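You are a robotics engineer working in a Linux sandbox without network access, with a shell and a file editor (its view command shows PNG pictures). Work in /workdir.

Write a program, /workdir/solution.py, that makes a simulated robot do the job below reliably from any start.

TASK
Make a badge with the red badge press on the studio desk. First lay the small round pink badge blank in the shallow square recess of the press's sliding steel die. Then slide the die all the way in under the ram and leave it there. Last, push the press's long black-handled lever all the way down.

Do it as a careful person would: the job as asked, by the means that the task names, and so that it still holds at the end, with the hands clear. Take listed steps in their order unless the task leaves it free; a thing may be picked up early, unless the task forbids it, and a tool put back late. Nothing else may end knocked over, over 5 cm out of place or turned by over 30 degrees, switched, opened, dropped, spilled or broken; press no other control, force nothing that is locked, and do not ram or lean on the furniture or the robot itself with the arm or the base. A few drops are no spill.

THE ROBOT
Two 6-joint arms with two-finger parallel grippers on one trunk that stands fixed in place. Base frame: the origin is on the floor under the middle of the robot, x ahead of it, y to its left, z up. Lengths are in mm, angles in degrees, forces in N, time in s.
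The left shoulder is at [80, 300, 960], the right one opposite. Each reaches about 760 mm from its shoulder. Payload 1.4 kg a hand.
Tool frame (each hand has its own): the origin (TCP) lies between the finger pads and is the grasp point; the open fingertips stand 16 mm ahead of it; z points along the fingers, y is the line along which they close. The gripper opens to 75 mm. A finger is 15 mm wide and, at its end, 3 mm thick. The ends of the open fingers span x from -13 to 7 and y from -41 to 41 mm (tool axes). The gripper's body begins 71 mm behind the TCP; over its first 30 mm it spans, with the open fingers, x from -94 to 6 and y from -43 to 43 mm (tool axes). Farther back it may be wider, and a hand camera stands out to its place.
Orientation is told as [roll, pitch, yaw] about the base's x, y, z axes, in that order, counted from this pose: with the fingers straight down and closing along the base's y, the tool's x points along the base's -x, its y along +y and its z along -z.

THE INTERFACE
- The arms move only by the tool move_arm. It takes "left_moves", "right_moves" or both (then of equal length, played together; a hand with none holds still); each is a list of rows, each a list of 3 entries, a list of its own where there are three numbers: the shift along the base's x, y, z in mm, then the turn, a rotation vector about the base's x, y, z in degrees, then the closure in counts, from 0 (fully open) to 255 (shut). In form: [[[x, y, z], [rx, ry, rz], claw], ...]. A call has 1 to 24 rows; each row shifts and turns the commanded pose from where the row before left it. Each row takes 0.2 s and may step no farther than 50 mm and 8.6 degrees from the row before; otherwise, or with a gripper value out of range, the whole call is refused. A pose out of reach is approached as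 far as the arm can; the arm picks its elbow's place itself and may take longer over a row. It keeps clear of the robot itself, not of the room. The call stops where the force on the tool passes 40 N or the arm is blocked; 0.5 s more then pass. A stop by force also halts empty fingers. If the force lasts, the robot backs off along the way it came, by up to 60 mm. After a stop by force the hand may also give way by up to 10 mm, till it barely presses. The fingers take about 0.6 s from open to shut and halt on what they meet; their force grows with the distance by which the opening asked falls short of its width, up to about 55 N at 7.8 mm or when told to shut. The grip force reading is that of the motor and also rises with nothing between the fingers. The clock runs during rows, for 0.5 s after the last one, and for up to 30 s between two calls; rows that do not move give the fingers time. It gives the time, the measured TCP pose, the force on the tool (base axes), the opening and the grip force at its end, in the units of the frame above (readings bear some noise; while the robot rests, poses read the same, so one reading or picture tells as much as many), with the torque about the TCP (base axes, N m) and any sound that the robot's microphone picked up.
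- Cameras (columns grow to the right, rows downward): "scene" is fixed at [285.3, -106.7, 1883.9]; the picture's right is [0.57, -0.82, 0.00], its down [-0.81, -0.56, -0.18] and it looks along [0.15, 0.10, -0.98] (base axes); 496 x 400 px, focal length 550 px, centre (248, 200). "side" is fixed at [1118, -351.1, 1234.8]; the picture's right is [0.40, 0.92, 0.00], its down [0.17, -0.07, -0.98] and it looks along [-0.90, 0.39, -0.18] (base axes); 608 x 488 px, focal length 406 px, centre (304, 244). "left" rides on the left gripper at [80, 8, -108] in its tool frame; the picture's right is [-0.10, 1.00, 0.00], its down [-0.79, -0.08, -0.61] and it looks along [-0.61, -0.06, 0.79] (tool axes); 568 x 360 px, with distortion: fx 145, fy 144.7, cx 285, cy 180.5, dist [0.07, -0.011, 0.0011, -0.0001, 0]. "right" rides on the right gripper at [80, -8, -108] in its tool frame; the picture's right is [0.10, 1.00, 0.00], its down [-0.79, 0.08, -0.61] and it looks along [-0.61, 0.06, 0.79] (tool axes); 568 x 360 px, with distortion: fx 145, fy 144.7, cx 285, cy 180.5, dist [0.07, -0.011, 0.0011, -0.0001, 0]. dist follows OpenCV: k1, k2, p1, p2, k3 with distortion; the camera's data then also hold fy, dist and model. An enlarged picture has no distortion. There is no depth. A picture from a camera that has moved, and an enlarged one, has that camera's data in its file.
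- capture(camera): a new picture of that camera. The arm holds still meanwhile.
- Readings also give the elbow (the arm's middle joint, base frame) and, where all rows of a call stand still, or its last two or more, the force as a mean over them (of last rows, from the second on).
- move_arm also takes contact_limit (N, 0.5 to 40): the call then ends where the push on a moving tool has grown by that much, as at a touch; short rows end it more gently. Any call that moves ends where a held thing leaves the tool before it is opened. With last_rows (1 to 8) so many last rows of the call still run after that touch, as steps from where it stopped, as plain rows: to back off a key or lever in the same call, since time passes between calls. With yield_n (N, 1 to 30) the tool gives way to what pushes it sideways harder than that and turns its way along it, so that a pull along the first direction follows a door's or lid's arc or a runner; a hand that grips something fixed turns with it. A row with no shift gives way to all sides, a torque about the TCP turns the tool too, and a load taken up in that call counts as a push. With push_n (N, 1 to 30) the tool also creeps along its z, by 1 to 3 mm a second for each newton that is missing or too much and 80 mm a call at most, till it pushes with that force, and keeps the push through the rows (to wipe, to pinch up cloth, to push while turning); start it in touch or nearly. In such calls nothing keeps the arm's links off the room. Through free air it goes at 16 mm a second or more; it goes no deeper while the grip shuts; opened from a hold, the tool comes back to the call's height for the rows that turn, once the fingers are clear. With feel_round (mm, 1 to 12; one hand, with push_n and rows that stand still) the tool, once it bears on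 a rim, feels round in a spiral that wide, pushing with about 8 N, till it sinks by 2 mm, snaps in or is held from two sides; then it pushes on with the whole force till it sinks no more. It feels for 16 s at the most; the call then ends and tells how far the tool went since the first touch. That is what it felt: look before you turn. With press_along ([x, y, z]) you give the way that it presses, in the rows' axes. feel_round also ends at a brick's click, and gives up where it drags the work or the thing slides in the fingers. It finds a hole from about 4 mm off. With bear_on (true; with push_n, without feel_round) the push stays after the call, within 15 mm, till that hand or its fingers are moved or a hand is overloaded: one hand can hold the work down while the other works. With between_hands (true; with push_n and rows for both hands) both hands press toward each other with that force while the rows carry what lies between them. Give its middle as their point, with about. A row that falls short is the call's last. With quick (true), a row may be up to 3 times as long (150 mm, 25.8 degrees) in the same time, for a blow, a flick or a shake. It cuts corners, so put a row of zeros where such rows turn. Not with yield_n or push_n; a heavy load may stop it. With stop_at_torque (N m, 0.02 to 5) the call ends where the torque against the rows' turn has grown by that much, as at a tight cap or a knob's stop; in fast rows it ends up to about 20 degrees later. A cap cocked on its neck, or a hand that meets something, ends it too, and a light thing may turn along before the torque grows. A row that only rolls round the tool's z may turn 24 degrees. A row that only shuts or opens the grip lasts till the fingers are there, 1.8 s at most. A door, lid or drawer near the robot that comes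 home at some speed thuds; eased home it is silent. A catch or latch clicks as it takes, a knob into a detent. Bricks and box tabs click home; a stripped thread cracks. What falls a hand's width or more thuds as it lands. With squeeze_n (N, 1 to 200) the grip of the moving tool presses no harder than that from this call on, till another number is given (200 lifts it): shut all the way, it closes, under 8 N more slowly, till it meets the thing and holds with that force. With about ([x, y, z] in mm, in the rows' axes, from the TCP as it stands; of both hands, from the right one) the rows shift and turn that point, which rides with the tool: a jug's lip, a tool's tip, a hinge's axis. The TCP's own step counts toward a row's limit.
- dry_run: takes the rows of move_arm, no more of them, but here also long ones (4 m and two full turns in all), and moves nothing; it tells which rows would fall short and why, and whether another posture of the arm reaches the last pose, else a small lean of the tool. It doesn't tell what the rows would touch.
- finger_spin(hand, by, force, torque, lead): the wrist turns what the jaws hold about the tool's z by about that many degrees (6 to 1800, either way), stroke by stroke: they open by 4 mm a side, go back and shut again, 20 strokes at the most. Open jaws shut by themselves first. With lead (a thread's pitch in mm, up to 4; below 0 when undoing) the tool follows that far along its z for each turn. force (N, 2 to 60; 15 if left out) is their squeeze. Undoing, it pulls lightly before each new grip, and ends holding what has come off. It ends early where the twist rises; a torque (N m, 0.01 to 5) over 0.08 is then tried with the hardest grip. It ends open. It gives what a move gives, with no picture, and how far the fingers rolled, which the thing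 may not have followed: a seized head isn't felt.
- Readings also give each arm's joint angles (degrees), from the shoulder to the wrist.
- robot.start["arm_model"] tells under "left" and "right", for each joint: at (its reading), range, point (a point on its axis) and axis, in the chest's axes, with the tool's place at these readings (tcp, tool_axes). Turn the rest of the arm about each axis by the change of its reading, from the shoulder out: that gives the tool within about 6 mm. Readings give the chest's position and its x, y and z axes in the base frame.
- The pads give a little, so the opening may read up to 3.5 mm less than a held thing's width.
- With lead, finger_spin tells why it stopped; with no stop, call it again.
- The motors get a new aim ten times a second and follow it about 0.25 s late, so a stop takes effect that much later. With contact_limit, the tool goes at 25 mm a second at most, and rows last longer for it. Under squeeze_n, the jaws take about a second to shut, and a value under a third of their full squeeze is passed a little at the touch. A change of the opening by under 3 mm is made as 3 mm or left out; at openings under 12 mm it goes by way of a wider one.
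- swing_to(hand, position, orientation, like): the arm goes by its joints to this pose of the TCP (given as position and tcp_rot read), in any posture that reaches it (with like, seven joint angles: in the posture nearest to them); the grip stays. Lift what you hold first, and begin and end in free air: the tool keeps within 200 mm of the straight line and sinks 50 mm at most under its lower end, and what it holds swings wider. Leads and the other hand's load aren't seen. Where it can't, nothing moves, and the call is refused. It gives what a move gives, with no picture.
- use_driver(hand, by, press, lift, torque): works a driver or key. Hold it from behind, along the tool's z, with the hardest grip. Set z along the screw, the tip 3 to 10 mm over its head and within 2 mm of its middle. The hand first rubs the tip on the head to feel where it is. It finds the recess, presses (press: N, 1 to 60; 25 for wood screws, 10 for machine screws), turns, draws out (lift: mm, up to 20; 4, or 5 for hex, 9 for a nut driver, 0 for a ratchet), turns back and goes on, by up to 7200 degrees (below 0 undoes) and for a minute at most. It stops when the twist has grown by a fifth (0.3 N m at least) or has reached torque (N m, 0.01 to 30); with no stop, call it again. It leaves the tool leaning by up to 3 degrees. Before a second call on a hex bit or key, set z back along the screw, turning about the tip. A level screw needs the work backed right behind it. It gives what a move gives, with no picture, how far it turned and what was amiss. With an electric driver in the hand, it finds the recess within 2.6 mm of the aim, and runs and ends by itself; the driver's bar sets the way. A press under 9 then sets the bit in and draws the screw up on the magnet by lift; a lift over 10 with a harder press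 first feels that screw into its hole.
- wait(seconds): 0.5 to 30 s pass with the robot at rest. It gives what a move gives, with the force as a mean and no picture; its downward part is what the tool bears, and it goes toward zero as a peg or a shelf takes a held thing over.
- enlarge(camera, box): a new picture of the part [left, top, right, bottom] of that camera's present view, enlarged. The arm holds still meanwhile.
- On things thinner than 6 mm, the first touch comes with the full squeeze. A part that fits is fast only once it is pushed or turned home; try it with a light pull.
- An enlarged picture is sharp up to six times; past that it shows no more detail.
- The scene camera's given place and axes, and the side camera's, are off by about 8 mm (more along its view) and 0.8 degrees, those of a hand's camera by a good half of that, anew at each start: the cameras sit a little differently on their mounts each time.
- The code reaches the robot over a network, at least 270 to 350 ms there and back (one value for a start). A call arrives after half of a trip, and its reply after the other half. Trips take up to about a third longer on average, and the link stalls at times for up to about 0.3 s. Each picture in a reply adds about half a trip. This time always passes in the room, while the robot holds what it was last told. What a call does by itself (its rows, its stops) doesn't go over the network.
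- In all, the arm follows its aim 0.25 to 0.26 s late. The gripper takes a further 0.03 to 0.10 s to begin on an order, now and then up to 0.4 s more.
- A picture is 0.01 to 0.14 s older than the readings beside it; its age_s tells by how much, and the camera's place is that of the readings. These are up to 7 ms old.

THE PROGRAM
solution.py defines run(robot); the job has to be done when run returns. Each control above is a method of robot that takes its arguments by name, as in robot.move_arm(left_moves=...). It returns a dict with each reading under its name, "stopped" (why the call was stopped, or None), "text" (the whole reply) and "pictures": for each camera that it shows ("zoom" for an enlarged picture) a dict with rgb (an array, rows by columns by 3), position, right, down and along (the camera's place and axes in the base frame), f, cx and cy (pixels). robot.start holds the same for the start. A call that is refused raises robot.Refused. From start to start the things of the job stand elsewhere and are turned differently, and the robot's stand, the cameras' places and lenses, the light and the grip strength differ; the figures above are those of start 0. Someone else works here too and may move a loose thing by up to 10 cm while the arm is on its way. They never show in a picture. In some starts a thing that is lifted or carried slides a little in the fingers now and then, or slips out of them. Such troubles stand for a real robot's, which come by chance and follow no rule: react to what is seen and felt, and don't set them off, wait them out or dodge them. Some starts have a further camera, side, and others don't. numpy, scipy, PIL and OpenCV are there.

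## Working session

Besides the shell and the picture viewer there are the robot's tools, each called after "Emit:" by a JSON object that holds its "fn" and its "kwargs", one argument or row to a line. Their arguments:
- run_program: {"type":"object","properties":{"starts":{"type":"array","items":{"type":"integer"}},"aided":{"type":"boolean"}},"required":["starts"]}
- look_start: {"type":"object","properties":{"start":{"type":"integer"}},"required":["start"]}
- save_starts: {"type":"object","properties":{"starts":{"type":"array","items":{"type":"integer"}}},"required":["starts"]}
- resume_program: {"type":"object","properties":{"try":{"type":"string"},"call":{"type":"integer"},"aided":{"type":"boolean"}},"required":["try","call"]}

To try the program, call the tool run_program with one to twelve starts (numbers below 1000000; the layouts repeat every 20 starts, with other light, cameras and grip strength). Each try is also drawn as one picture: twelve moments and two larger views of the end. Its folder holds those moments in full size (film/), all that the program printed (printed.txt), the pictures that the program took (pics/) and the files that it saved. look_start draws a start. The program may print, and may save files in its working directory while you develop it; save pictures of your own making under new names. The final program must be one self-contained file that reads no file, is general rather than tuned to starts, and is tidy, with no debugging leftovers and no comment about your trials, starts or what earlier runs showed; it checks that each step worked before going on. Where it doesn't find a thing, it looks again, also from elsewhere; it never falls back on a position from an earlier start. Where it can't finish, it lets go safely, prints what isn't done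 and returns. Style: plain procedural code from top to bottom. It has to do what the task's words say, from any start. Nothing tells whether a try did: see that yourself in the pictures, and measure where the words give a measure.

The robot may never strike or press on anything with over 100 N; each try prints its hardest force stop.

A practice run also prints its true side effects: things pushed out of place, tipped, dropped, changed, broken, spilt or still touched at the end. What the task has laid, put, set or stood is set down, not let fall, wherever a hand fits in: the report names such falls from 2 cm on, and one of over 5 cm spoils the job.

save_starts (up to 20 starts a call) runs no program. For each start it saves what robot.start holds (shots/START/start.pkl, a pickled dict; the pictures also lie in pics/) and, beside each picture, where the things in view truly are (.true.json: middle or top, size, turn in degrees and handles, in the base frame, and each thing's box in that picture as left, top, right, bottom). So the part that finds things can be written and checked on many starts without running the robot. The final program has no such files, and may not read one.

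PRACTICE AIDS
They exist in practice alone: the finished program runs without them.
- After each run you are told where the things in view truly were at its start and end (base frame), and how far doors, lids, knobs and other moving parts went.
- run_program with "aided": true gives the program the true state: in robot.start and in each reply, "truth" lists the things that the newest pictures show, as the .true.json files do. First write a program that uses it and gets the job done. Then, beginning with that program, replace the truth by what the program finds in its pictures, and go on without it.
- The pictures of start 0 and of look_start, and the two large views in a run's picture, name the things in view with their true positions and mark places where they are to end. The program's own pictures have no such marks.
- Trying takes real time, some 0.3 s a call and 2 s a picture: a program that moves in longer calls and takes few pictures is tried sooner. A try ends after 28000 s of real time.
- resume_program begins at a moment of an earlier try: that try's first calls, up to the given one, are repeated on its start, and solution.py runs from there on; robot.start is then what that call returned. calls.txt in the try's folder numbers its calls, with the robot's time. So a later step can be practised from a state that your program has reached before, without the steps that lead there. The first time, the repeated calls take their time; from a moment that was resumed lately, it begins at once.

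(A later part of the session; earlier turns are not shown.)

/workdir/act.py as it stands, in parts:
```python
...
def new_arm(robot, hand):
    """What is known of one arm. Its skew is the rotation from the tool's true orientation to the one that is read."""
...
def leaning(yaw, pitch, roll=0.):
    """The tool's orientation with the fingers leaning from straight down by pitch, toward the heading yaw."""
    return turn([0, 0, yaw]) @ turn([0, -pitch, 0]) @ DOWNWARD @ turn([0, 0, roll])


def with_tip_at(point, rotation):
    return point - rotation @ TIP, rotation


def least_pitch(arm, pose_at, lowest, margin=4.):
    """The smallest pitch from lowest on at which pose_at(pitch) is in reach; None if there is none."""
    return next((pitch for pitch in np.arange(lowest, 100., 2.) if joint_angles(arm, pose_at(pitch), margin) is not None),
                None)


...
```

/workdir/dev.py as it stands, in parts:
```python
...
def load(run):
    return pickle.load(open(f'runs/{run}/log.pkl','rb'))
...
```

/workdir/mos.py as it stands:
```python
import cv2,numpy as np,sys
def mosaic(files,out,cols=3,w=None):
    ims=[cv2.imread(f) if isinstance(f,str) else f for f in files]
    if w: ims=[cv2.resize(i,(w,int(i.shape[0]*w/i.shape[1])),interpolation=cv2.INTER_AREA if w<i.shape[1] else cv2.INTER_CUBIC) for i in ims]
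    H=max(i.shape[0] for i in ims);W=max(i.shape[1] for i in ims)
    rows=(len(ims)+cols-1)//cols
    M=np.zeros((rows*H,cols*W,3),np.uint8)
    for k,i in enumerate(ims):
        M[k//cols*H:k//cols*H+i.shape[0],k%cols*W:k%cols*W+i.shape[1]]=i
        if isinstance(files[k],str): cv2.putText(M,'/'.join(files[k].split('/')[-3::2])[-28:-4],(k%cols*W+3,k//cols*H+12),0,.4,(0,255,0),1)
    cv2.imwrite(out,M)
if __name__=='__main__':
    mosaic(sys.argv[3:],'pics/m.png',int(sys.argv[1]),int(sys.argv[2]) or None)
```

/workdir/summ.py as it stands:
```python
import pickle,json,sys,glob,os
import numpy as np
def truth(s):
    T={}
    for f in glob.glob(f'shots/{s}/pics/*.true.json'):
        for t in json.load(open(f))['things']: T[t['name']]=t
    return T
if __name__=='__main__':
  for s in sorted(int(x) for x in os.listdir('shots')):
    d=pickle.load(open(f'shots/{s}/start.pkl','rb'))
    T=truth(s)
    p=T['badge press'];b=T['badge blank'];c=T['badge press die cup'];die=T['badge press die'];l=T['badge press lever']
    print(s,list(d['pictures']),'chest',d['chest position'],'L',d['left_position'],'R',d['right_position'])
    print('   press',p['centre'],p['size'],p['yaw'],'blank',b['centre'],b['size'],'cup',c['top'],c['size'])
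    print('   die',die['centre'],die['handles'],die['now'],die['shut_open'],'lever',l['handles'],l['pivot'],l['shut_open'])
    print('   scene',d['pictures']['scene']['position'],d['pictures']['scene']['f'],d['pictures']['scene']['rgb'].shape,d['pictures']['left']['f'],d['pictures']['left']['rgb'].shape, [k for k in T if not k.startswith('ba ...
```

```bash
cd /workdir && cat x_land.py; cat runs/011_start11/out.txt | cut -c1-200 | tail -42; cat runs/010_start0/out.txt | cut -c1-220
```

```text
def run(robot):
    arms = [new_arm(robot, hand) for hand in ('left', 'right')]
    press = find_press(robot, arms); arm = arms[0]
    survey(robot, arm, press)
    rot = leaning(die_yaw(arm, press), die_pitch(arm, press))
    pose = with_tip_at(place(press['frame'], [DIE_U, 0, DIE_TOP + 16]), rot)
    move(robot, arm, [pose], 39); move(robot, arm, [pose]); look_at_press(robot, arm, press)
    base = arm['aim']; rng = np.random.default_rng(0); Rp = press['frame'][1]
    def jaim(aim, dq):
        q = joint_angles(arm, (aim[0], arm['skew'].T @ aim[1]), 0.)
        return chain(arm, q + dq)[0]
    for name, dq, n in (('j1.5', np.array([1., -1.5, -1.5, -1.5, 0, 0]), 3), ('j2.5', np.array([1.5, -2., -2., -3, 0, 0]), 6)):
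        rows = []
        for k in range(7):
            d = rng.uniform(-1.5, 1.5, 3); aim = shifted(base, d)
            command(robot, arm, [jaim(aim, dq)] * 2, stride=25.)
            up = arm['read'][0] - aim[0]
            command(robot, arm, [jaim(aim, dq * (1 - (i + 1) / n)) for i in range(n)] + [aim, aim], stride=50.)
            r1 = arm['read'][0] - aim[0]
            look_at_press(robot, arm, press)
            rows.append(np.r_[Rp.T @ up, Rp.T @ r1, Rp.T @ (arm['read'][0] - aim[0]), local(press['frame'], place(tool_of(arm), TIP)) - Rp.T @ d])
        rows = np.array(rows)
        note('RES', name, 'mean', rows.mean(0)); note('RES sd', rows[1:].std(0))
        for r in rows: note('RES  ', r[6:] - rows.mean(0)[6:])
#1 afar scene [663.03 -138.56 757.59] 0.91
#2 travel [-120.75 11.98 131.37] miss [2.91 2.03 4.54]
#3 press span 10 share 0.43 slide 20.43 shift [-26.64 -17.02 -12.55] turn [0.77 0.56 -1.18]
#5 travel [-154.65 41.60 146.76] miss [-0.96 -1.57 -0.44]
#6 press span 10 share 0.44 slide 18.37 shift [-25.05 -15.55 -16.04] turn [0.21 0.71 -0.61]
#8 travel [-135.20 -18.21 166.57] miss [2.60 1.87 3.94]
#9 press span 10 share 0.20 slide 33.89 shift [-32.00 -14.53 -11.47] turn [0.38 0.33 -0.87]
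#9 Traceback (most recent call last):
  File "solution.py", line 900, in run
    try: _run(_Spy(robot))
         ~~~~^^^^^^^^^^^^^
  File "solution.py", line 851, in run
    survey(robot, arm, press)
    ~~~~~~^^^^^^^^^^^^^^^^^^^
  File "solution.py", line 737, in survey
    raise RuntimeError('the hand camera does not see the press')
RuntimeError: the hand camera does not see the press

#1 afar scene [562.75 -114.26 731.95] 0.95
#3 blank afar scene [558.10 63.29 739.20] 1.00
#4   truth 7.00 [556.0, 42.0, 747.0] 0 0.00 -0.00 [559.0, -134.0, 840.0]
#4 travel [-119.54 11.56 131.06] miss [-0.72 2.94 3.19]
#5 press span 10 share 0.91 shift [15.37 -18.31 10.31] turn [-0.02 0.95 -2.61]
#5 pick -27.33 28.00
#7   truth 11.60 [580.0, 34.0, 747.0] 0 0.00 -0.00 [559.0, -134.0, 840.0]
#7 travel [-140.36 120.06 65.47] miss [-1.04 -1.44 -0.36]
#8   truth 13.00 [637.0, 13.0, 747.0] 0 0.00 -0.00 [559.0, -134.0, 840.0]
#11 lens [0.34 -1.86 0.63 0.38] res [0.63 -0.62 -0.86 -1.02 -0.16 0.75 0.38 0.88]
#12 ring [604.13 33.20 766.46] [-2.27 2.51] share 0.55
#14 blank afar scene [639.74 34.56 738.81] 0.70
#14 pick -26.28 38.00
#15 travel [-64.51 155.85 64.69] miss [0.85 0.99 -0.77]
#16 ring [644.69 14.45 746.64] [-0.14 -0.20] share 1.00
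#18 ring [642.05 15.28 743.55] [0.50 -0.26] share 1.00
#18 grasp error [3.44 1.01 17.78] slope -0.28 F [3.40 -2.60 -1.10]
#20 ring [643.97 13.59 746.50] [-0.40 0.18] share 1.00
#20 grasp error [0.01 0.19 1.98] slope 0.04 F [3.90 -2.60 2.90]
#22 ring [643.69 13.62 745.85] [-0.01 -0.02] share 1.00
#22 grasp error [0.18 1.41 1.98] slope 0.02 F [-5.10 1.30 4.20]
#24 ring [643.53 12.71 745.64] [0.03 -0.01] share 1.00
#24 grasp error [-0.14 1.12 1.80] slope 0.02 F [-7.60 3.50 5.60]
#26 ring [643.23 12.03 745.48] [0.02 0.03] share 1.00
#26 grasp error [0.45 1.14 1.93] slope 0.13 F [-6.80 3.20 7.30]
#28 ring [643.14 12.06 745.30] [0.02 0.03] share 1.00
#28 grasp error [0.85 1.16 1.52] slope 0.41 F [-10.30 4.40 9.50]
#30   truth 39.00 [644.0, 11.0, 747.0] 0 0.00 -0.00 [559.0, -134.0, 840.0]
#30 closed 37.10
#31 ring [649.78 10.41 745.55] [0.08 -0.05] share 0.96
#31 in tool [0.91 0.17 -4.37]
#33 ring [650.06 10.47 746.61] [0.05 -0.04] share 1.00
#33 held [0.80 -0.63 -4.47] [0.05 -0.04] 37.10
#34   truth 43.90 [566.0, 28.0, 748.0] 2 0.00 -0.00 [559.0, -134.0, 840.0]
#35   truth 46.90 [495.0, -68.0, 788.0] 2 0.00 -0.00 [559.0, -134.0, 840.0]
#36 press span 0 share 0.94 shift [-0.50 -2.27 1.21] turn [-0.47 -0.20 0.01]
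#37 ring [498.86 -71.83 789.19] [1.14 1.93] share 0.89
#37 held [1.50 -0.71 -4.50] [1.14 1.93] 37.10
#37 place error [-12.16 2.15 1.57] gap 3.02 slope -1.29 F [4.60 -3.60 -1.80]
#38   truth 50.20 [507.0, -82.0, 799.0] 5 0.00 -0.00 [559.0, -134.0, 840.0]
#39 press span 0 share 0.93 shift [-0.21 0.53 -0.52] turn [0.21 -0.09 0.01]
#40 ring [510.74 -85.26 799.16] [-2.45 4.60] share 1.00
#40 held [1.58 -0.29 -4.57] [-2.45 4.60] 37.10
#40 place error [5.90 0.52 12.06] gap 13.81 slope 0.70 F [2.60 -1.10 2.70]
#41   truth 53.20 [502.0, -79.0, 787.0] 1 0.10 -0.00 [559.0, -134.0, 840.0]
#42 press span 0 share 0.92 shift [0.13 -0.61 -0.13] turn [-0.02 0.08 -0.07]
#43 ring [506.27 -82.82 787.49] [0.37 0.67] share 1.00
#43 held [0.98 -0.39 -4.73] [0.37 0.67] 37.10
#43 place error [0.87 -0.30 0.52] gap 1.62 slope -0.05 F [-3.10 3.00 2.70]
#44   truth 56.40 [503.0, -79.0, 787.0] 1 0.10 -0.00 [559.0, -134.0, 840.0]
#45 press span 0 share 0.91 shift [-0.17 0.55 -0.44] turn [0.03 -0.01 0.04]
#46 ring [507.00 -82.48 787.17] [0.19 0.65] share 0.99
#46 held [1.24 -0.68 -4.26] [0.19 0.65] 37.10
#46 place error [1.30 -0.08 0.65] gap 2.28 slope 0.08 F [0.50 -0.20 2.90]
#47   truth 59.50 [503.0, -79.0, 787.0] 1 0.60 -0.00 [559.0, -134.0, 840.0]
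#48 press span 0 share 0.89 shift [0.54 0.04 -0.18] turn [0.07 0.03 -0.01]
#49 ring [507.46 -83.02 787.03] [0.02 0.76] share 1.00
#49 held [1.22 -0.40 -4.04] [0.02 0.76] 37.10
#49 place error [1.46 -0.18 0.68] gap 2.47 slope 0.23 F [1.80 -1.50 4.30]
#50   truth 62.70 [503.0, -80.0, 787.0] 1 1.30 -0.00 [559.0, -134.0, 840.0]
#51 press span 0 share 0.88 shift [0.80 0.98 0.04] turn [0.01 0.01 0.10]
#52 ring [508.30 -82.85 786.93] [0.02 0.88] share 0.93
#52 held [0.68 -1.16 -4.22] [0.02 0.88] 37.10
#52 place error [1.14 -0.45 0.55] gap 1.86 slope 0.15 F [-7.10 4.60 5.30]
#53   truth 65.90 [505.0, -82.0, 787.0] 1 2.90 -0.00 [559.0, -134.0, 840.0]
#54 press span 0 share 0.86 shift [0.98 0.35 -0.16] turn [0.05 0.05 0.04]
#55 ring [509.98 -84.20 786.63] [-0.28 1.24] share 1.00
#55 held [1.52 -0.13 -4.26] [-0.28 1.24] 37.10
#55 place error [2.29 -0.57 0.41] gap 2.28 slope 0.25 F [-0.80 1.00 5.70]
#56   truth 69.00 [506.0, -82.0, 787.0] 1 3.40 -0.00 [559.0, -134.0, 840.0]
#57   truth 70.20 [506.0, -83.0, 786.0] 5 4.00 -0.00 [559.0, -134.0, 840.0]
#58 ring [510.65 -85.77 785.44] [-3.36 3.30] share 1.00
#59   truth 72.60 [505.0, -82.0, 786.0] 5 3.40 -0.00 [559.0, -134.0, 840.0]
#60 press span 0 share 0.86 shift [1.07 -0.73 1.82] turn [-0.24 0.11 -0.03]
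#61 ring [509.93 -85.39 787.18] [-3.46 3.38] share 1.00
#61 laid [2.07 -0.88 2.17]
```

```bash
cd /workdir && cat runs/009_start11/out.txt | cut -c1-220; python3 summ.py | grep press | cut -c1-200
```

```text
depth 55 pitch 80
in lev -0.0 tcp [ 24. -16. 373.] pitch 81.0 lag 8.0 F [3. 1. 2.] press [0. 0.] []
e50 f2.6 c4.7 want71 lev 3.5 tcp [  9. -14. 357.] pitch 75.0 lag 29.0 F [-7. -1. -0.] press [0. 0.] []
e44 f4.3 c6.0 want62 lev 8.2 tcp [-11. -14. 332.] pitch 65.0 lag 47.0 F [ 7. -0.  6.] press [0. 0.] []
e38 f5.9 c7.0 want54 lev 13.8 tcp [-29. -15. 309.] pitch 57.0 lag 65.0 F [7. 0. 8.] press [0. 0.] []
e32 f7.6 c7.4 want46 lev 21.7 tcp [-56. -16. 275.] pitch 46.0 lag 69.0 F [-8.  0.  6.] press [0. 0.] []
e26 f8.3 c7.6 want40 lev 28.3 tcp [-74. -16. 249.] pitch 40.0 lag 72.0 F [ 0. -0. 12.] press [0. 0.] []
e20 f8.8 c7.4 want34 lev 37.2 tcp [-94. -17. 213.] pitch 31.0 lag 60.0 F [-3.  0. 10.] press [0. 0.] []
e14 f8.3 c6.9 want29 lev 42.2 tcp [-103.  -17.  192.] pitch 27.0 lag 57.0 F [-0.  0. 10.] press [0. 0.] []
e8 f8.2 c6.5 want25 lev 48.6 tcp [-111.  -17.  165.] pitch 23.0 lag 52.0 F [-6. -1. 11.] press [0. 0.] []
e3 f8.1 c6.2 want23 lev 53.5 tcp [-113.  -18.  146.] pitch 21.0 lag 51.0 F [-4. -1. 12.] press [0. 0.] ['heard: thud']
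e0 f8.2 c5.9 want22 lev 55.0 tcp [-114.  -18.  140.] pitch 21.0 lag 56.0 F [ 1. -1. 14.] press [0. 0.] []
e-1 f10.0 c5.8 want21 lev 55.0 tcp [-116.  -18.  138.] pitch 20.0 lag 69.0 F [-3. -2. 16.] press [0. 0.] []
e-1 f11.5 c5.8 want21 lev 55.0 tcp [-115.  -19.  138.] pitch 20.0 lag 78.0 F [-4. -0. 17.] press [0. 0.] []
e-1 f13.0 c5.8 want21 lev 55.0 tcp [-115.  -18.  138.] pitch 20.0 lag 88.0 F [-6. -1. 17.] press [0. 0.] []
e-1 f14.5 c5.8 want21 lev 55.0 tcp [-116.  -19.  137.] pitch 20.0 lag 96.0 F [-5. -0. 20.] press [0. 0.] []
e-1 f16.0 c5.8 want21 lev 55.0 tcp [-115.  -19.  137.] pitch 20.0 lag 105.0 F [-10.  -1.  21.] press [0. 0.] []
e-1 f17.5 c5.8 want21 lev 55.0 tcp [-116.  -19.  136.] pitch 20.0 lag 114.0 F [-7. -1. 22.] press [0. 0.] []
e-1 f19.0 c5.8 want21 lev 55.0 tcp [-117.  -19.  134.] pitch 19.0 lag 120.0 F [-8. -1. 23.] press [0. 0.] []
e-1 f20.5 c5.8 want21 lev 55.0 tcp [-118.  -19.  134.] pitch 19.0 lag 129.0 F [-7. -0. 26.] press [0. 0.] []
e-1 f22.0 c5.8 want21 lev 46.0 tcp [-105.  -16.  179.] pitch 26.0 lag 185.0 F [-3. -0.  8.] press [0. 0.] []
e-1 f23.5 c5.8 want21 lev 47.9 tcp [-107.  -17.  171.] pitch 25.0 lag 185.0 F [1. 0. 9.] press [0. 0.] []
e-1 f25.0 c5.8 want21 lev 48.3 tcp [-107.  -17.  169.] pitch 25.0 lag 192.0 F [ 2. -0.  9.] press [0. 0.] []
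   press [559.0, -134.0, 840.0] [150.0, 280.0, 190.0] -135.0 blank [556.0, 42.0, 747.0] [39.0, 39.0, 4.0] cup [502.0, -78.0, 782.0] [41.0, 41.0]
   press [523.0, -99.0, 840.0] [150.0, 280.0, 190.0] -135.0 blank [431.0, 168.0, 747.0] [39.0, 39.0, 4.0] cup [467.0, -42.0, 782.0] [41.0, 41.0]
   press [440.0, 300.0, 840.0] [150.0, 280.0, 190.0] -90.0 blank [405.0, 434.0, 747.0] [39.0, 39.0, 4.0] cup [360.0, 300.0, 782.0] [41.0, 41.0]
   press [559.0, -134.0, 840.0] [150.0, 280.0, 190.0] -135.0 blank [530.0, 60.0, 747.0] [39.0, 39.0, 4.0] cup [502.0, -78.0, 782.0] [41.0, 41.0]
   press [594.0, -170.0, 840.0] [150.0, 280.0, 190.0] -135.0 blank [513.0, 114.0, 747.0] [39.0, 39.0, 4.0] cup [537.0, -113.0, 782.0] [41.0, 41.0]
   press [559.0, -134.0, 840.0] [150.0, 280.0, 190.0] -135.0 blank [549.0, 150.0, 747.0] [39.0, 39.0, 4.0] cup [502.0, -78.0, 782.0] [41.0, 41.0]
   press [594.0, -170.0, 840.0] [150.0, 280.0, 190.0] -135.0 blank [583.0, 89.0, 747.0] [39.0, 39.0, 4.0] cup [537.0, -113.0, 782.0] [41.0, 41.0]
   press [523.0, -170.0, 840.0] [150.0, 280.0, 190.0] -135.0 blank [556.0, 105.0, 747.0] [39.0, 39.0, 4.0] cup [467.0, -113.0, 782.0] [41.0, 41.0]
   press [559.0, -205.0, 840.0] [150.0, 280.0, 190.0] -135.0 blank [468.0, -18.0, 747.0] [39.0, 39.0, 4.0] cup [502.0, -148.0, 782.0] [41.0, 41.0]
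   press [559.0, -205.0, 840.0] [150.0, 280.0, 190.0] -135.0 blank [508.0, 69.0, 747.0] [39.0, 39.0, 4.0] cup [502.0, -148.0, 782.0] [41.0, 41.0]
   press [559.0, -134.0, 840.0] [150.0, 280.0, 190.0] -135.0 blank [441.0, 123.0, 747.0] [39.0, 39.0, 4.0] cup [502.0, -78.0, 782.0] [41.0, 41.0]
   press [629.0, -134.0, 840.0] [150.0, 280.0, 190.0] -135.0 blank [628.0, 181.0, 747.0] [39.0, 39.0, 4.0] cup [573.0, -78.0, 782.0] [41.0, 41.0]
   press [523.0, -170.0, 840.0] [150.0, 280.0, 190.0] -135.0 blank [562.0, 6.0, 747.0] [39.0, 39.0, 4.0] cup [467.0, -113.0, 782.0] [41.0, 41.0]
   press [559.0, -134.0, 840.0] [150.0, 280.0, 190.0] -135.0 blank [573.0, 112.0, 747.0] [39.0, 39.0, 4.0] cup [502.0, -78.0, 782.0] [41.0, 41.0]
   press [523.0, -99.0, 840.0] [150.0, 280.0, 190.0] -135.0 blank [438.0, 146.0, 747.0] [39.0, 39.0, 4.0] cup [467.0, -42.0, 782.0] [41.0, 41.0]
   press [629.0, -134.0, 840.0] [150.0, 280.0, 190.0] -135.0 blank [623.0, 152.0, 747.0] [39.0, 39.0, 4.0] cup [573.0, -78.0, 782.0] [41.0, 41.0]
   press [559.0, -134.0, 840.0] [150.0, 280.0, 190.0] -135.0 blank [545.0, 176.0, 747.0] [39.0, 39.0, 4.0] cup [502.0, -78.0, 782.0] [41.0, 41.0]
   press [629.0, -134.0, 840.0] [150.0, 280.0, 190.0] -135.0 blank [605.0, 119.0, 747.0] [39.0, 39.0, 4.0] cup [573.0, -78.0, 782.0] [41.0, 41.0]
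   press [629.0, -134.0, 840.0] [150.0, 280.0, 190.0] -135.0 blank [591.0, 123.0, 747.0] [39.0, 39.0, 4.0] cup [573.0, -78.0, 782.0] [41.0, 41.0]
   press [523.0, -99.0, 840.0] [150.0, 280.0, 190.0] -135.0 blank [491.0, 123.0, 747.0] [39.0, 39.0, 4.0] cup [467.0, -42.0, 782.0] [41.0, 41.0]
```

```bash
cd /workdir && cat > t14.py <<'E'
from dev import *
L=load('012_start11')
class Rb: start=L[0][2]
arm=new_arm(Rb,'left');print(arm['points'],arm['limits'],arm['axes'])
for r in range(300,760,20):
    row=[]
    for z in (745,785):
      for dy in (0,20,40):
        for m in (6,2):
            pt=np.array([80+r,300,z]);row.append(least_pitch(arm,lambda p:with_tip_at(pt,leaning(dy,p)),10.,m))
    print(r,row)
E
python3 t14.py
```

```text
[[  60.   300.   919. ]
 [  80.   300.1  959.9]
 [ 198.7  300.7 1195.7]
 [ 440.8  301.9 1124.9]
 [ 480.2  302.1 1050.9]
 [ 440.7  301.6 1015.6]] [[-148.  173.]
 [ -88.  118.]
 [   2.  175.]
 [ -88.   88.]
 [   2.  178.]
 [-118.  118.]] [[ 0.    0.   -1.  ]
 [-0.01  1.    0.  ]
 [-0.01  1.    0.  ]
 [-0.01  1.    0.  ]
 [ 1.    0.01 -0.  ]
 [ 0.    0.01  1.  ]]
300 [np.float64(10.0), np.float64(10.0), np.float64(10.0), np.float64(10.0), np.float64(10.0), np.float64(10.0), np.float64(10.0), np.float64(10.0), np.float64(10.0), np.float64(10.0), np.float64(10.0), np.float64(10.0)]
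320 [np.float64(10.0), np.float64(10.0), np.float64(10.0), np.float64(10.0), np.float64(10.0), np.float64(10.0), np.float64(10.0), np.float64(10.0), np.float64(10.0), np.float64(10.0), np.float64(10.0), np.float64(10.0)]
340 [np.float64(10.0), np.float64(10.0), np.float64(10.0), np.float64(10.0), np.float64(10.0), np.float64(10.0), np.float64(10.0), np.float64(10.0), np.float64(10.0), np.float64(10.0), np.float64(10.0), np.float64(10.0)]
360 [np.float64(10.0), np.float64(10.0), np.float64(10.0), np.float64(10.0), np.float64(10.0), np.float64(10.0), np.float64(10.0), np.float64(10.0), np.float64(10.0), np.float64(10.0), np.float64(10.0), np.float64(10.0)]
380 [np.float64(10.0), np.float64(10.0), np.float64(10.0), np.float64(10.0), np.float64(10.0), np.float64(10.0), np.float64(10.0), np.float64(10.0), np.float64(10.0), np.float64(10.0), np.float64(10.0), np.float64(10.0)]
400 [np.float64(10.0), np.float64(10.0), np.float64(10.0), np.float64(10.0), np.float64(10.0), np.float64(10.0), np.float64(10.0), np.float64(10.0), np.float64(10.0), np.float64(10.0), np.float64(10.0), np.float64(10.0)]
420 [np.float64(10.0), np.float64(10.0), np.float64(10.0), np.float64(10.0), np.float64(10.0), np.float64(10.0), np.float64(10.0), np.float64(10.0), np.float64(10.0), np.float64(10.0), np.float64(10.0), np.float64(10.0)]
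440 [np.float64(10.0), np.float64(10.0), np.float64(10.0), np.float64(10.0), np.float64(10.0), np.float64(10.0), np.float64(10.0), np.float64(10.0), np.float64(10.0), np.float64(10.0), np.float64(10.0), np.float64(10.0)]
460 [np.float64(10.0), np.float64(10.0), np.float64(10.0), np.float64(10.0), np.float64(10.0), np.float64(10.0), np.float64(10.0), np.float64(10.0), np.float64(10.0), np.float64(10.0), np.float64(10.0), np.float64(10.0)]
480 [np.float64(10.0), np.float64(10.0), np.float64(10.0), np.float64(10.0), np.float64(10.0), np.float64(10.0), np.float64(10.0), np.float64(10.0), np.float64(10.0), np.float64(10.0), np.float64(10.0), np.float64(10.0)]
500 [np.float64(10.0), np.float64(10.0), np.float64(10.0), np.float64(10.0), np.float64(10.0), np.float64(10.0), np.float64(10.0), np.float64(10.0), np.float64(10.0), np.float64(10.0), np.float64(10.0), np.float64(10.0)]
520 [np.float64(14.0), np.float64(14.0), np.float64(14.0), np.float64(14.0), np.float64(14.0), np.float64(14.0), np.float64(14.0), np.float64(14.0), np.float64(14.0), np.float64(14.0), np.float64(16.0), np.float64(16.0)]
540 [np.float64(18.0), np.float64(18.0), np.float64(18.0), np.float64(18.0), np.float64(20.0), np.float64(20.0), np.float64(20.0), np.float64(18.0), np.float64(20.0), np.float64(20.0), np.float64(22.0), np.float64(22.0)]
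560 [np.float64(22.0), np.float64(22.0), np.float64(24.0), np.float64(22.0), np.float64(26.0), np.float64(26.0), np.float64(24.0), np.float64(24.0), np.float64(24.0), np.float64(24.0), np.float64(28.0), np.float64(26.0)]
580 [np.float64(26.0), np.float64(26.0), np.float64(28.0), np.float64(28.0), np.float64(32.0), np.float64(32.0), np.float64(28.0), np.float64(28.0), np.float64(28.0), np.float64(28.0), np.float64(32.0), np.float64(32.0)]
600 [np.float64(32.0), np.float64(32.0), np.float64(32.0), np.float64(32.0), np.float64(38.0), np.float64(38.0), np.float64(32.0), np.float64(32.0), np.float64(34.0), np.float64(34.0), np.float64(38.0), np.float64(38.0)]
620 [np.float64(36.0), np.float64(36.0), np.float64(38.0), np.float64(38.0), np.float64(44.0), np.float64(44.0), np.float64(36.0), np.float64(36.0), np.float64(38.0), np.float64(38.0), np.float64(44.0), np.float64(44.0)]
640 [np.float64(40.0), np.float64(40.0), np.float64(42.0), np.float64(42.0), np.float64(50.0), np.float64(50.0), np.float64(42.0), np.float64(42.0), np.float64(44.0), np.float64(44.0), np.float64(52.0), np.float64(52.0)]
660 [np.float64(46.0), np.float64(46.0), np.float64(48.0), np.float64(48.0), np.float64(58.0), np.float64(58.0), np.float64(46.0), np.float64(46.0), np.float64(48.0), np.float64(48.0), np.float64(58.0), np.float64(58.0)]
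680 [np.float64(52.0), np.float64(52.0), np.float64(54.0), np.float64(54.0), np.float64(68.0), np.float64(68.0), np.float64(52.0), np.float64(52.0), np.float64(54.0), np.float64(54.0), np.float64(66.0), np.float64(66.0)]
700 [np.float64(58.0), np.float64(58.0), np.float64(62.0), np.float64(62.0), None, None, np.float64(58.0), np.float64(56.0), np.float64(60.0), np.float64(60.0), np.float64(78.0), np.float64(78.0)]
720 [np.float64(64.0), np.float64(64.0), np.float64(70.0), np.float64(70.0), None, None, np.float64(64.0), np.float64(64.0), np.float64(68.0), np.float64(68.0), None, None]
740 [np.float64(76.0), np.float64(76.0), None, None, None, None, np.float64(72.0), np.float64(72.0), np.float64(82.0), np.float64(80.0), None, None]
```

```bash
cd /workdir && grep RES runs/011_start2/out.txt | cut -c1-200; python3 - <<'E'
import pickle,numpy as np
np.set_printoptions(suppress=True,linewidth=200,precision=2)
L=pickle.load(open('runs/011_start2/log.pkl','rb'))
for i,(n,k,r) in enumerate(L[:32]):
    if n=='move_arm': print(i,len(k['left_moves']),r['clock'],r['left_position'],r['left_joint angles'],r['left_contact_force'])
    elif n=='enlarge': print(i,'   pic',r['pictures']['zoom']['position'], r.get('clock'))
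print(L[4][2]['text'])
E
```

```text
#27 RES j1.5 mean [14.40 -3.31 11.71 4.33 0.07 3.24 4.52 -0.09 3.66 -70.32 0.26 59.60]
#27 RES sd [0.73 0.39 0.45 0.57 0.45 0.51 0.57 0.52 0.47 0.66 0.62 0.50]
#27 RES   [0.22 0.24 0.71 0.52 0.27 0.59]
#27 RES   [-0.25 0.04 -0.12 -0.61 0.01 0.00]
#27 RES   [-0.14 -0.43 0.12 -0.12 -0.46 0.02]
#27 RES   [0.66 -0.99 0.29 0.85 -1.18 0.42]
#27 RES   [-1.09 0.43 -1.10 -1.17 0.26 -1.16]
#27 RES   [0.46 0.21 0.21 0.38 0.67 0.16]
#27 RES   [0.14 0.49 -0.11 0.16 0.44 -0.04]
#48 RES j2.5 mean [23.75 -5.31 18.21 4.68 0.36 2.44 4.81 0.16 2.76 -70.03 0.41 58.79]
#48 RES sd [0.65 0.49 0.53 0.65 0.39 0.47 0.67 0.42 0.44 0.76 0.54 0.46]
#48 RES   [0.37 0.08 0.65 0.50 0.11 0.72]
#48 RES   [0.40 -0.14 0.38 0.24 -0.04 0.53]
#48 RES   [-1.33 0.43 -0.68 -1.55 0.85 -0.74]
#48 RES   [0.22 0.42 0.57 0.20 0.16 0.36]
#48 RES   [0.74 -0.83 -0.35 0.75 -0.96 -0.10]
#48 RES   [-0.46 -0.02 -0.39 -0.52 -0.24 -0.56]
#48 RES   [0.07 0.06 -0.19 0.38 0.11 -0.20]
2 6 4.8 [326.8, 313.9, 867.3] [-8.3, -13.3, 0.0, 146.2, 16.7, 75.5, -23.1] [3.8, -0.1, -0.2]
3    pic [209.6 362.5 914.3] None
4 2 7.3 [361.2, 302.4, 828.3] [-3.7, 2.4, 0.0, 142.2, 6.7, 78.7, -20.9] [-4.5, -0.5, 0.1]
5 1 8.4 [363.7, 301.1, 825.5] [-3.2, 3.7, 0.0, 141.5, 6.7, 79.4, -20.4] [-2.5, 0.5, -0.4]
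6    pic [250.1 349.9 880.3] None
7 3 10.6 [382.1, 296.5, 837.3] [-2.1, 3.4, 0.0, 139.8, 5.1, 79.5, -20.2] [1.0, 0.4, -1.0]
8 5 12.4 [370.9, 300.4, 828.3] [-2.9, 3.8, 0.0, 141.0, 5.6, 79.5, -20.1] [-0.5, 0.3, 1.5]
9    pic [255.7 348.9 880.7] None
10 3 14.6 [378.5, 298.7, 839.1] [-2.6, 2.4, 0.0, 140.4, 5.6, 79.4, -20.1] [-0.9, 0.3, -1.7]
11 5 16.4 [368.6, 301.9, 830.5] [-3.3, 3.0, 0.0, 141.2, 6.4, 79.3, -20.5] [-0.8, -0.3, 0.9]
12    pic [253.5 350.5 882.6] None
13 3 18.6 [379.0, 298.3, 837.5] [-2.5, 2.9, 0.0, 140.2, 5.5, 79.3, -20.3] [-0.3, 1.1, -1.8]
14 5 20.5 [370.4, 301.1, 829.4] [-3.1, 3.7, 0.0, 140.6, 6.4, 79.5, -20.3] [-0.3, -0.4, 1.6]
15    pic [255.6 349.7 882.3] None
16 3 22.6 [382.0, 297.7, 836.3] [-2.4, 3.7, 0.0, 139.7, 5.2, 79.4, -20.2] [0.8, 0.4, -1.2]
17 5 24.4 [372.2, 300.9, 828.4] [-3.1, 4.3, 0.0, 140.4, 6.0, 79.3, -20.3] [0.4, -1.5, 2.1]
18    pic [257.4 349.7 880.6] None
19 3 26.6 [380.8, 296.5, 837.6] [-2.2, 3.3, 0.0, 139.7, 5.5, 79.4, -20.1] [-0.9, 0.2, -2.1]
20 5 28.4 [370.1, 299.7, 828.9] [-2.8, 3.8, 0.0, 140.7, 6.2, 79.5, -20.0] [-1.4, -0.9, 1.5]
21    pic [255.4 348.5 881.6] None
22 2 30.4 [379.3, 298.4, 837.5] [-2.6, 2.9, 0.0, 140.2, 5.4, 79.4, -20.1] [0.9, 0.2, -0.8]
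23 5 32.3 [369.5, 302.1, 829.6] [-3.2, 3.4, 0.0, 141.0, 6.2, 79.4, -20.6] [0.6, 0.6, 1.8]
24    pic [254.8 350.8 882.1] None
25 3 34.5 [380.3, 297.5, 836.9] [-2.3, 3.0, 0.0, 140.4, 4.7, 79.4, -20.4] [-0.7, 0.5, -1.8]
26 5 36.3 [369.7, 301.0, 827.8] [-3.2, 3.9, 0.0, 141.1, 5.8, 79.3, -20.4] [0.6, 0.3, 1.9]
27    pic [254.9 349.9 880.2] None
28 3 38.4 [388.1, 295.6, 845.2] [-2.0, 2.3, 0.0, 139.5, 4.7, 79.2, -20.4] [-0.1, -0.8, -1.8]
29 8 40.9 [369.9, 301.8, 829.6] [-3.3, 3.5, 0.0, 140.9, 6.2, 79.3, -20.4] [0.3, -1.0, 1.4]
30    pic [254.8 350.4 881.8] None
31 3 43.0 [389.3, 294.8, 846.0] [-1.8, 2.2, 0.0, 139.6, 4.2, 79.5, -20.4] [0.4, 0.3, -2.5]
clock: 7.3
left_position: [361.2, 302.4, 828.3]
left_tcp_rot: [0.7, -30.6, -20.3]
left_contact_force: [-4.5, -0.5, 0.1]
left_ft_torque: [0.01, 0.04, 0.0]
left_gripper_width: 38.9
left_grasp_force: 0.1
left_joint angles: [-3.7, 2.4, 0.0, 142.2, 6.7, 78.7, -20.9]
left_elbow: [91.0, 302.0, 1224.0]
right_position: [398.0, -299.0, 884.2]
right_tcp_rot: [-0.3, -0.2, 0.6]
right_contact_force: [-0.4, -0.1, -0.1]
right_ft_torque: [0.0, 0.0, -0.01]
right_gripper_width: 75.0
right_grasp_force: 0.1
right_joint angles: [0.3, 26.8, 0.0, 93.3, 59.7, 90.3, -0.2]
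right_elbow: [199.0, -298.9, 1196.2]
left joints allow a turn about the tool's z of: [100.0, -150.0]
chest position: [-0.0, -0.1, 960.0]
chest axes: [[1.0, 0.0, 0.0], [0.0, 1.0, 0.0], [0.0, 0.0, 1.0]]
```

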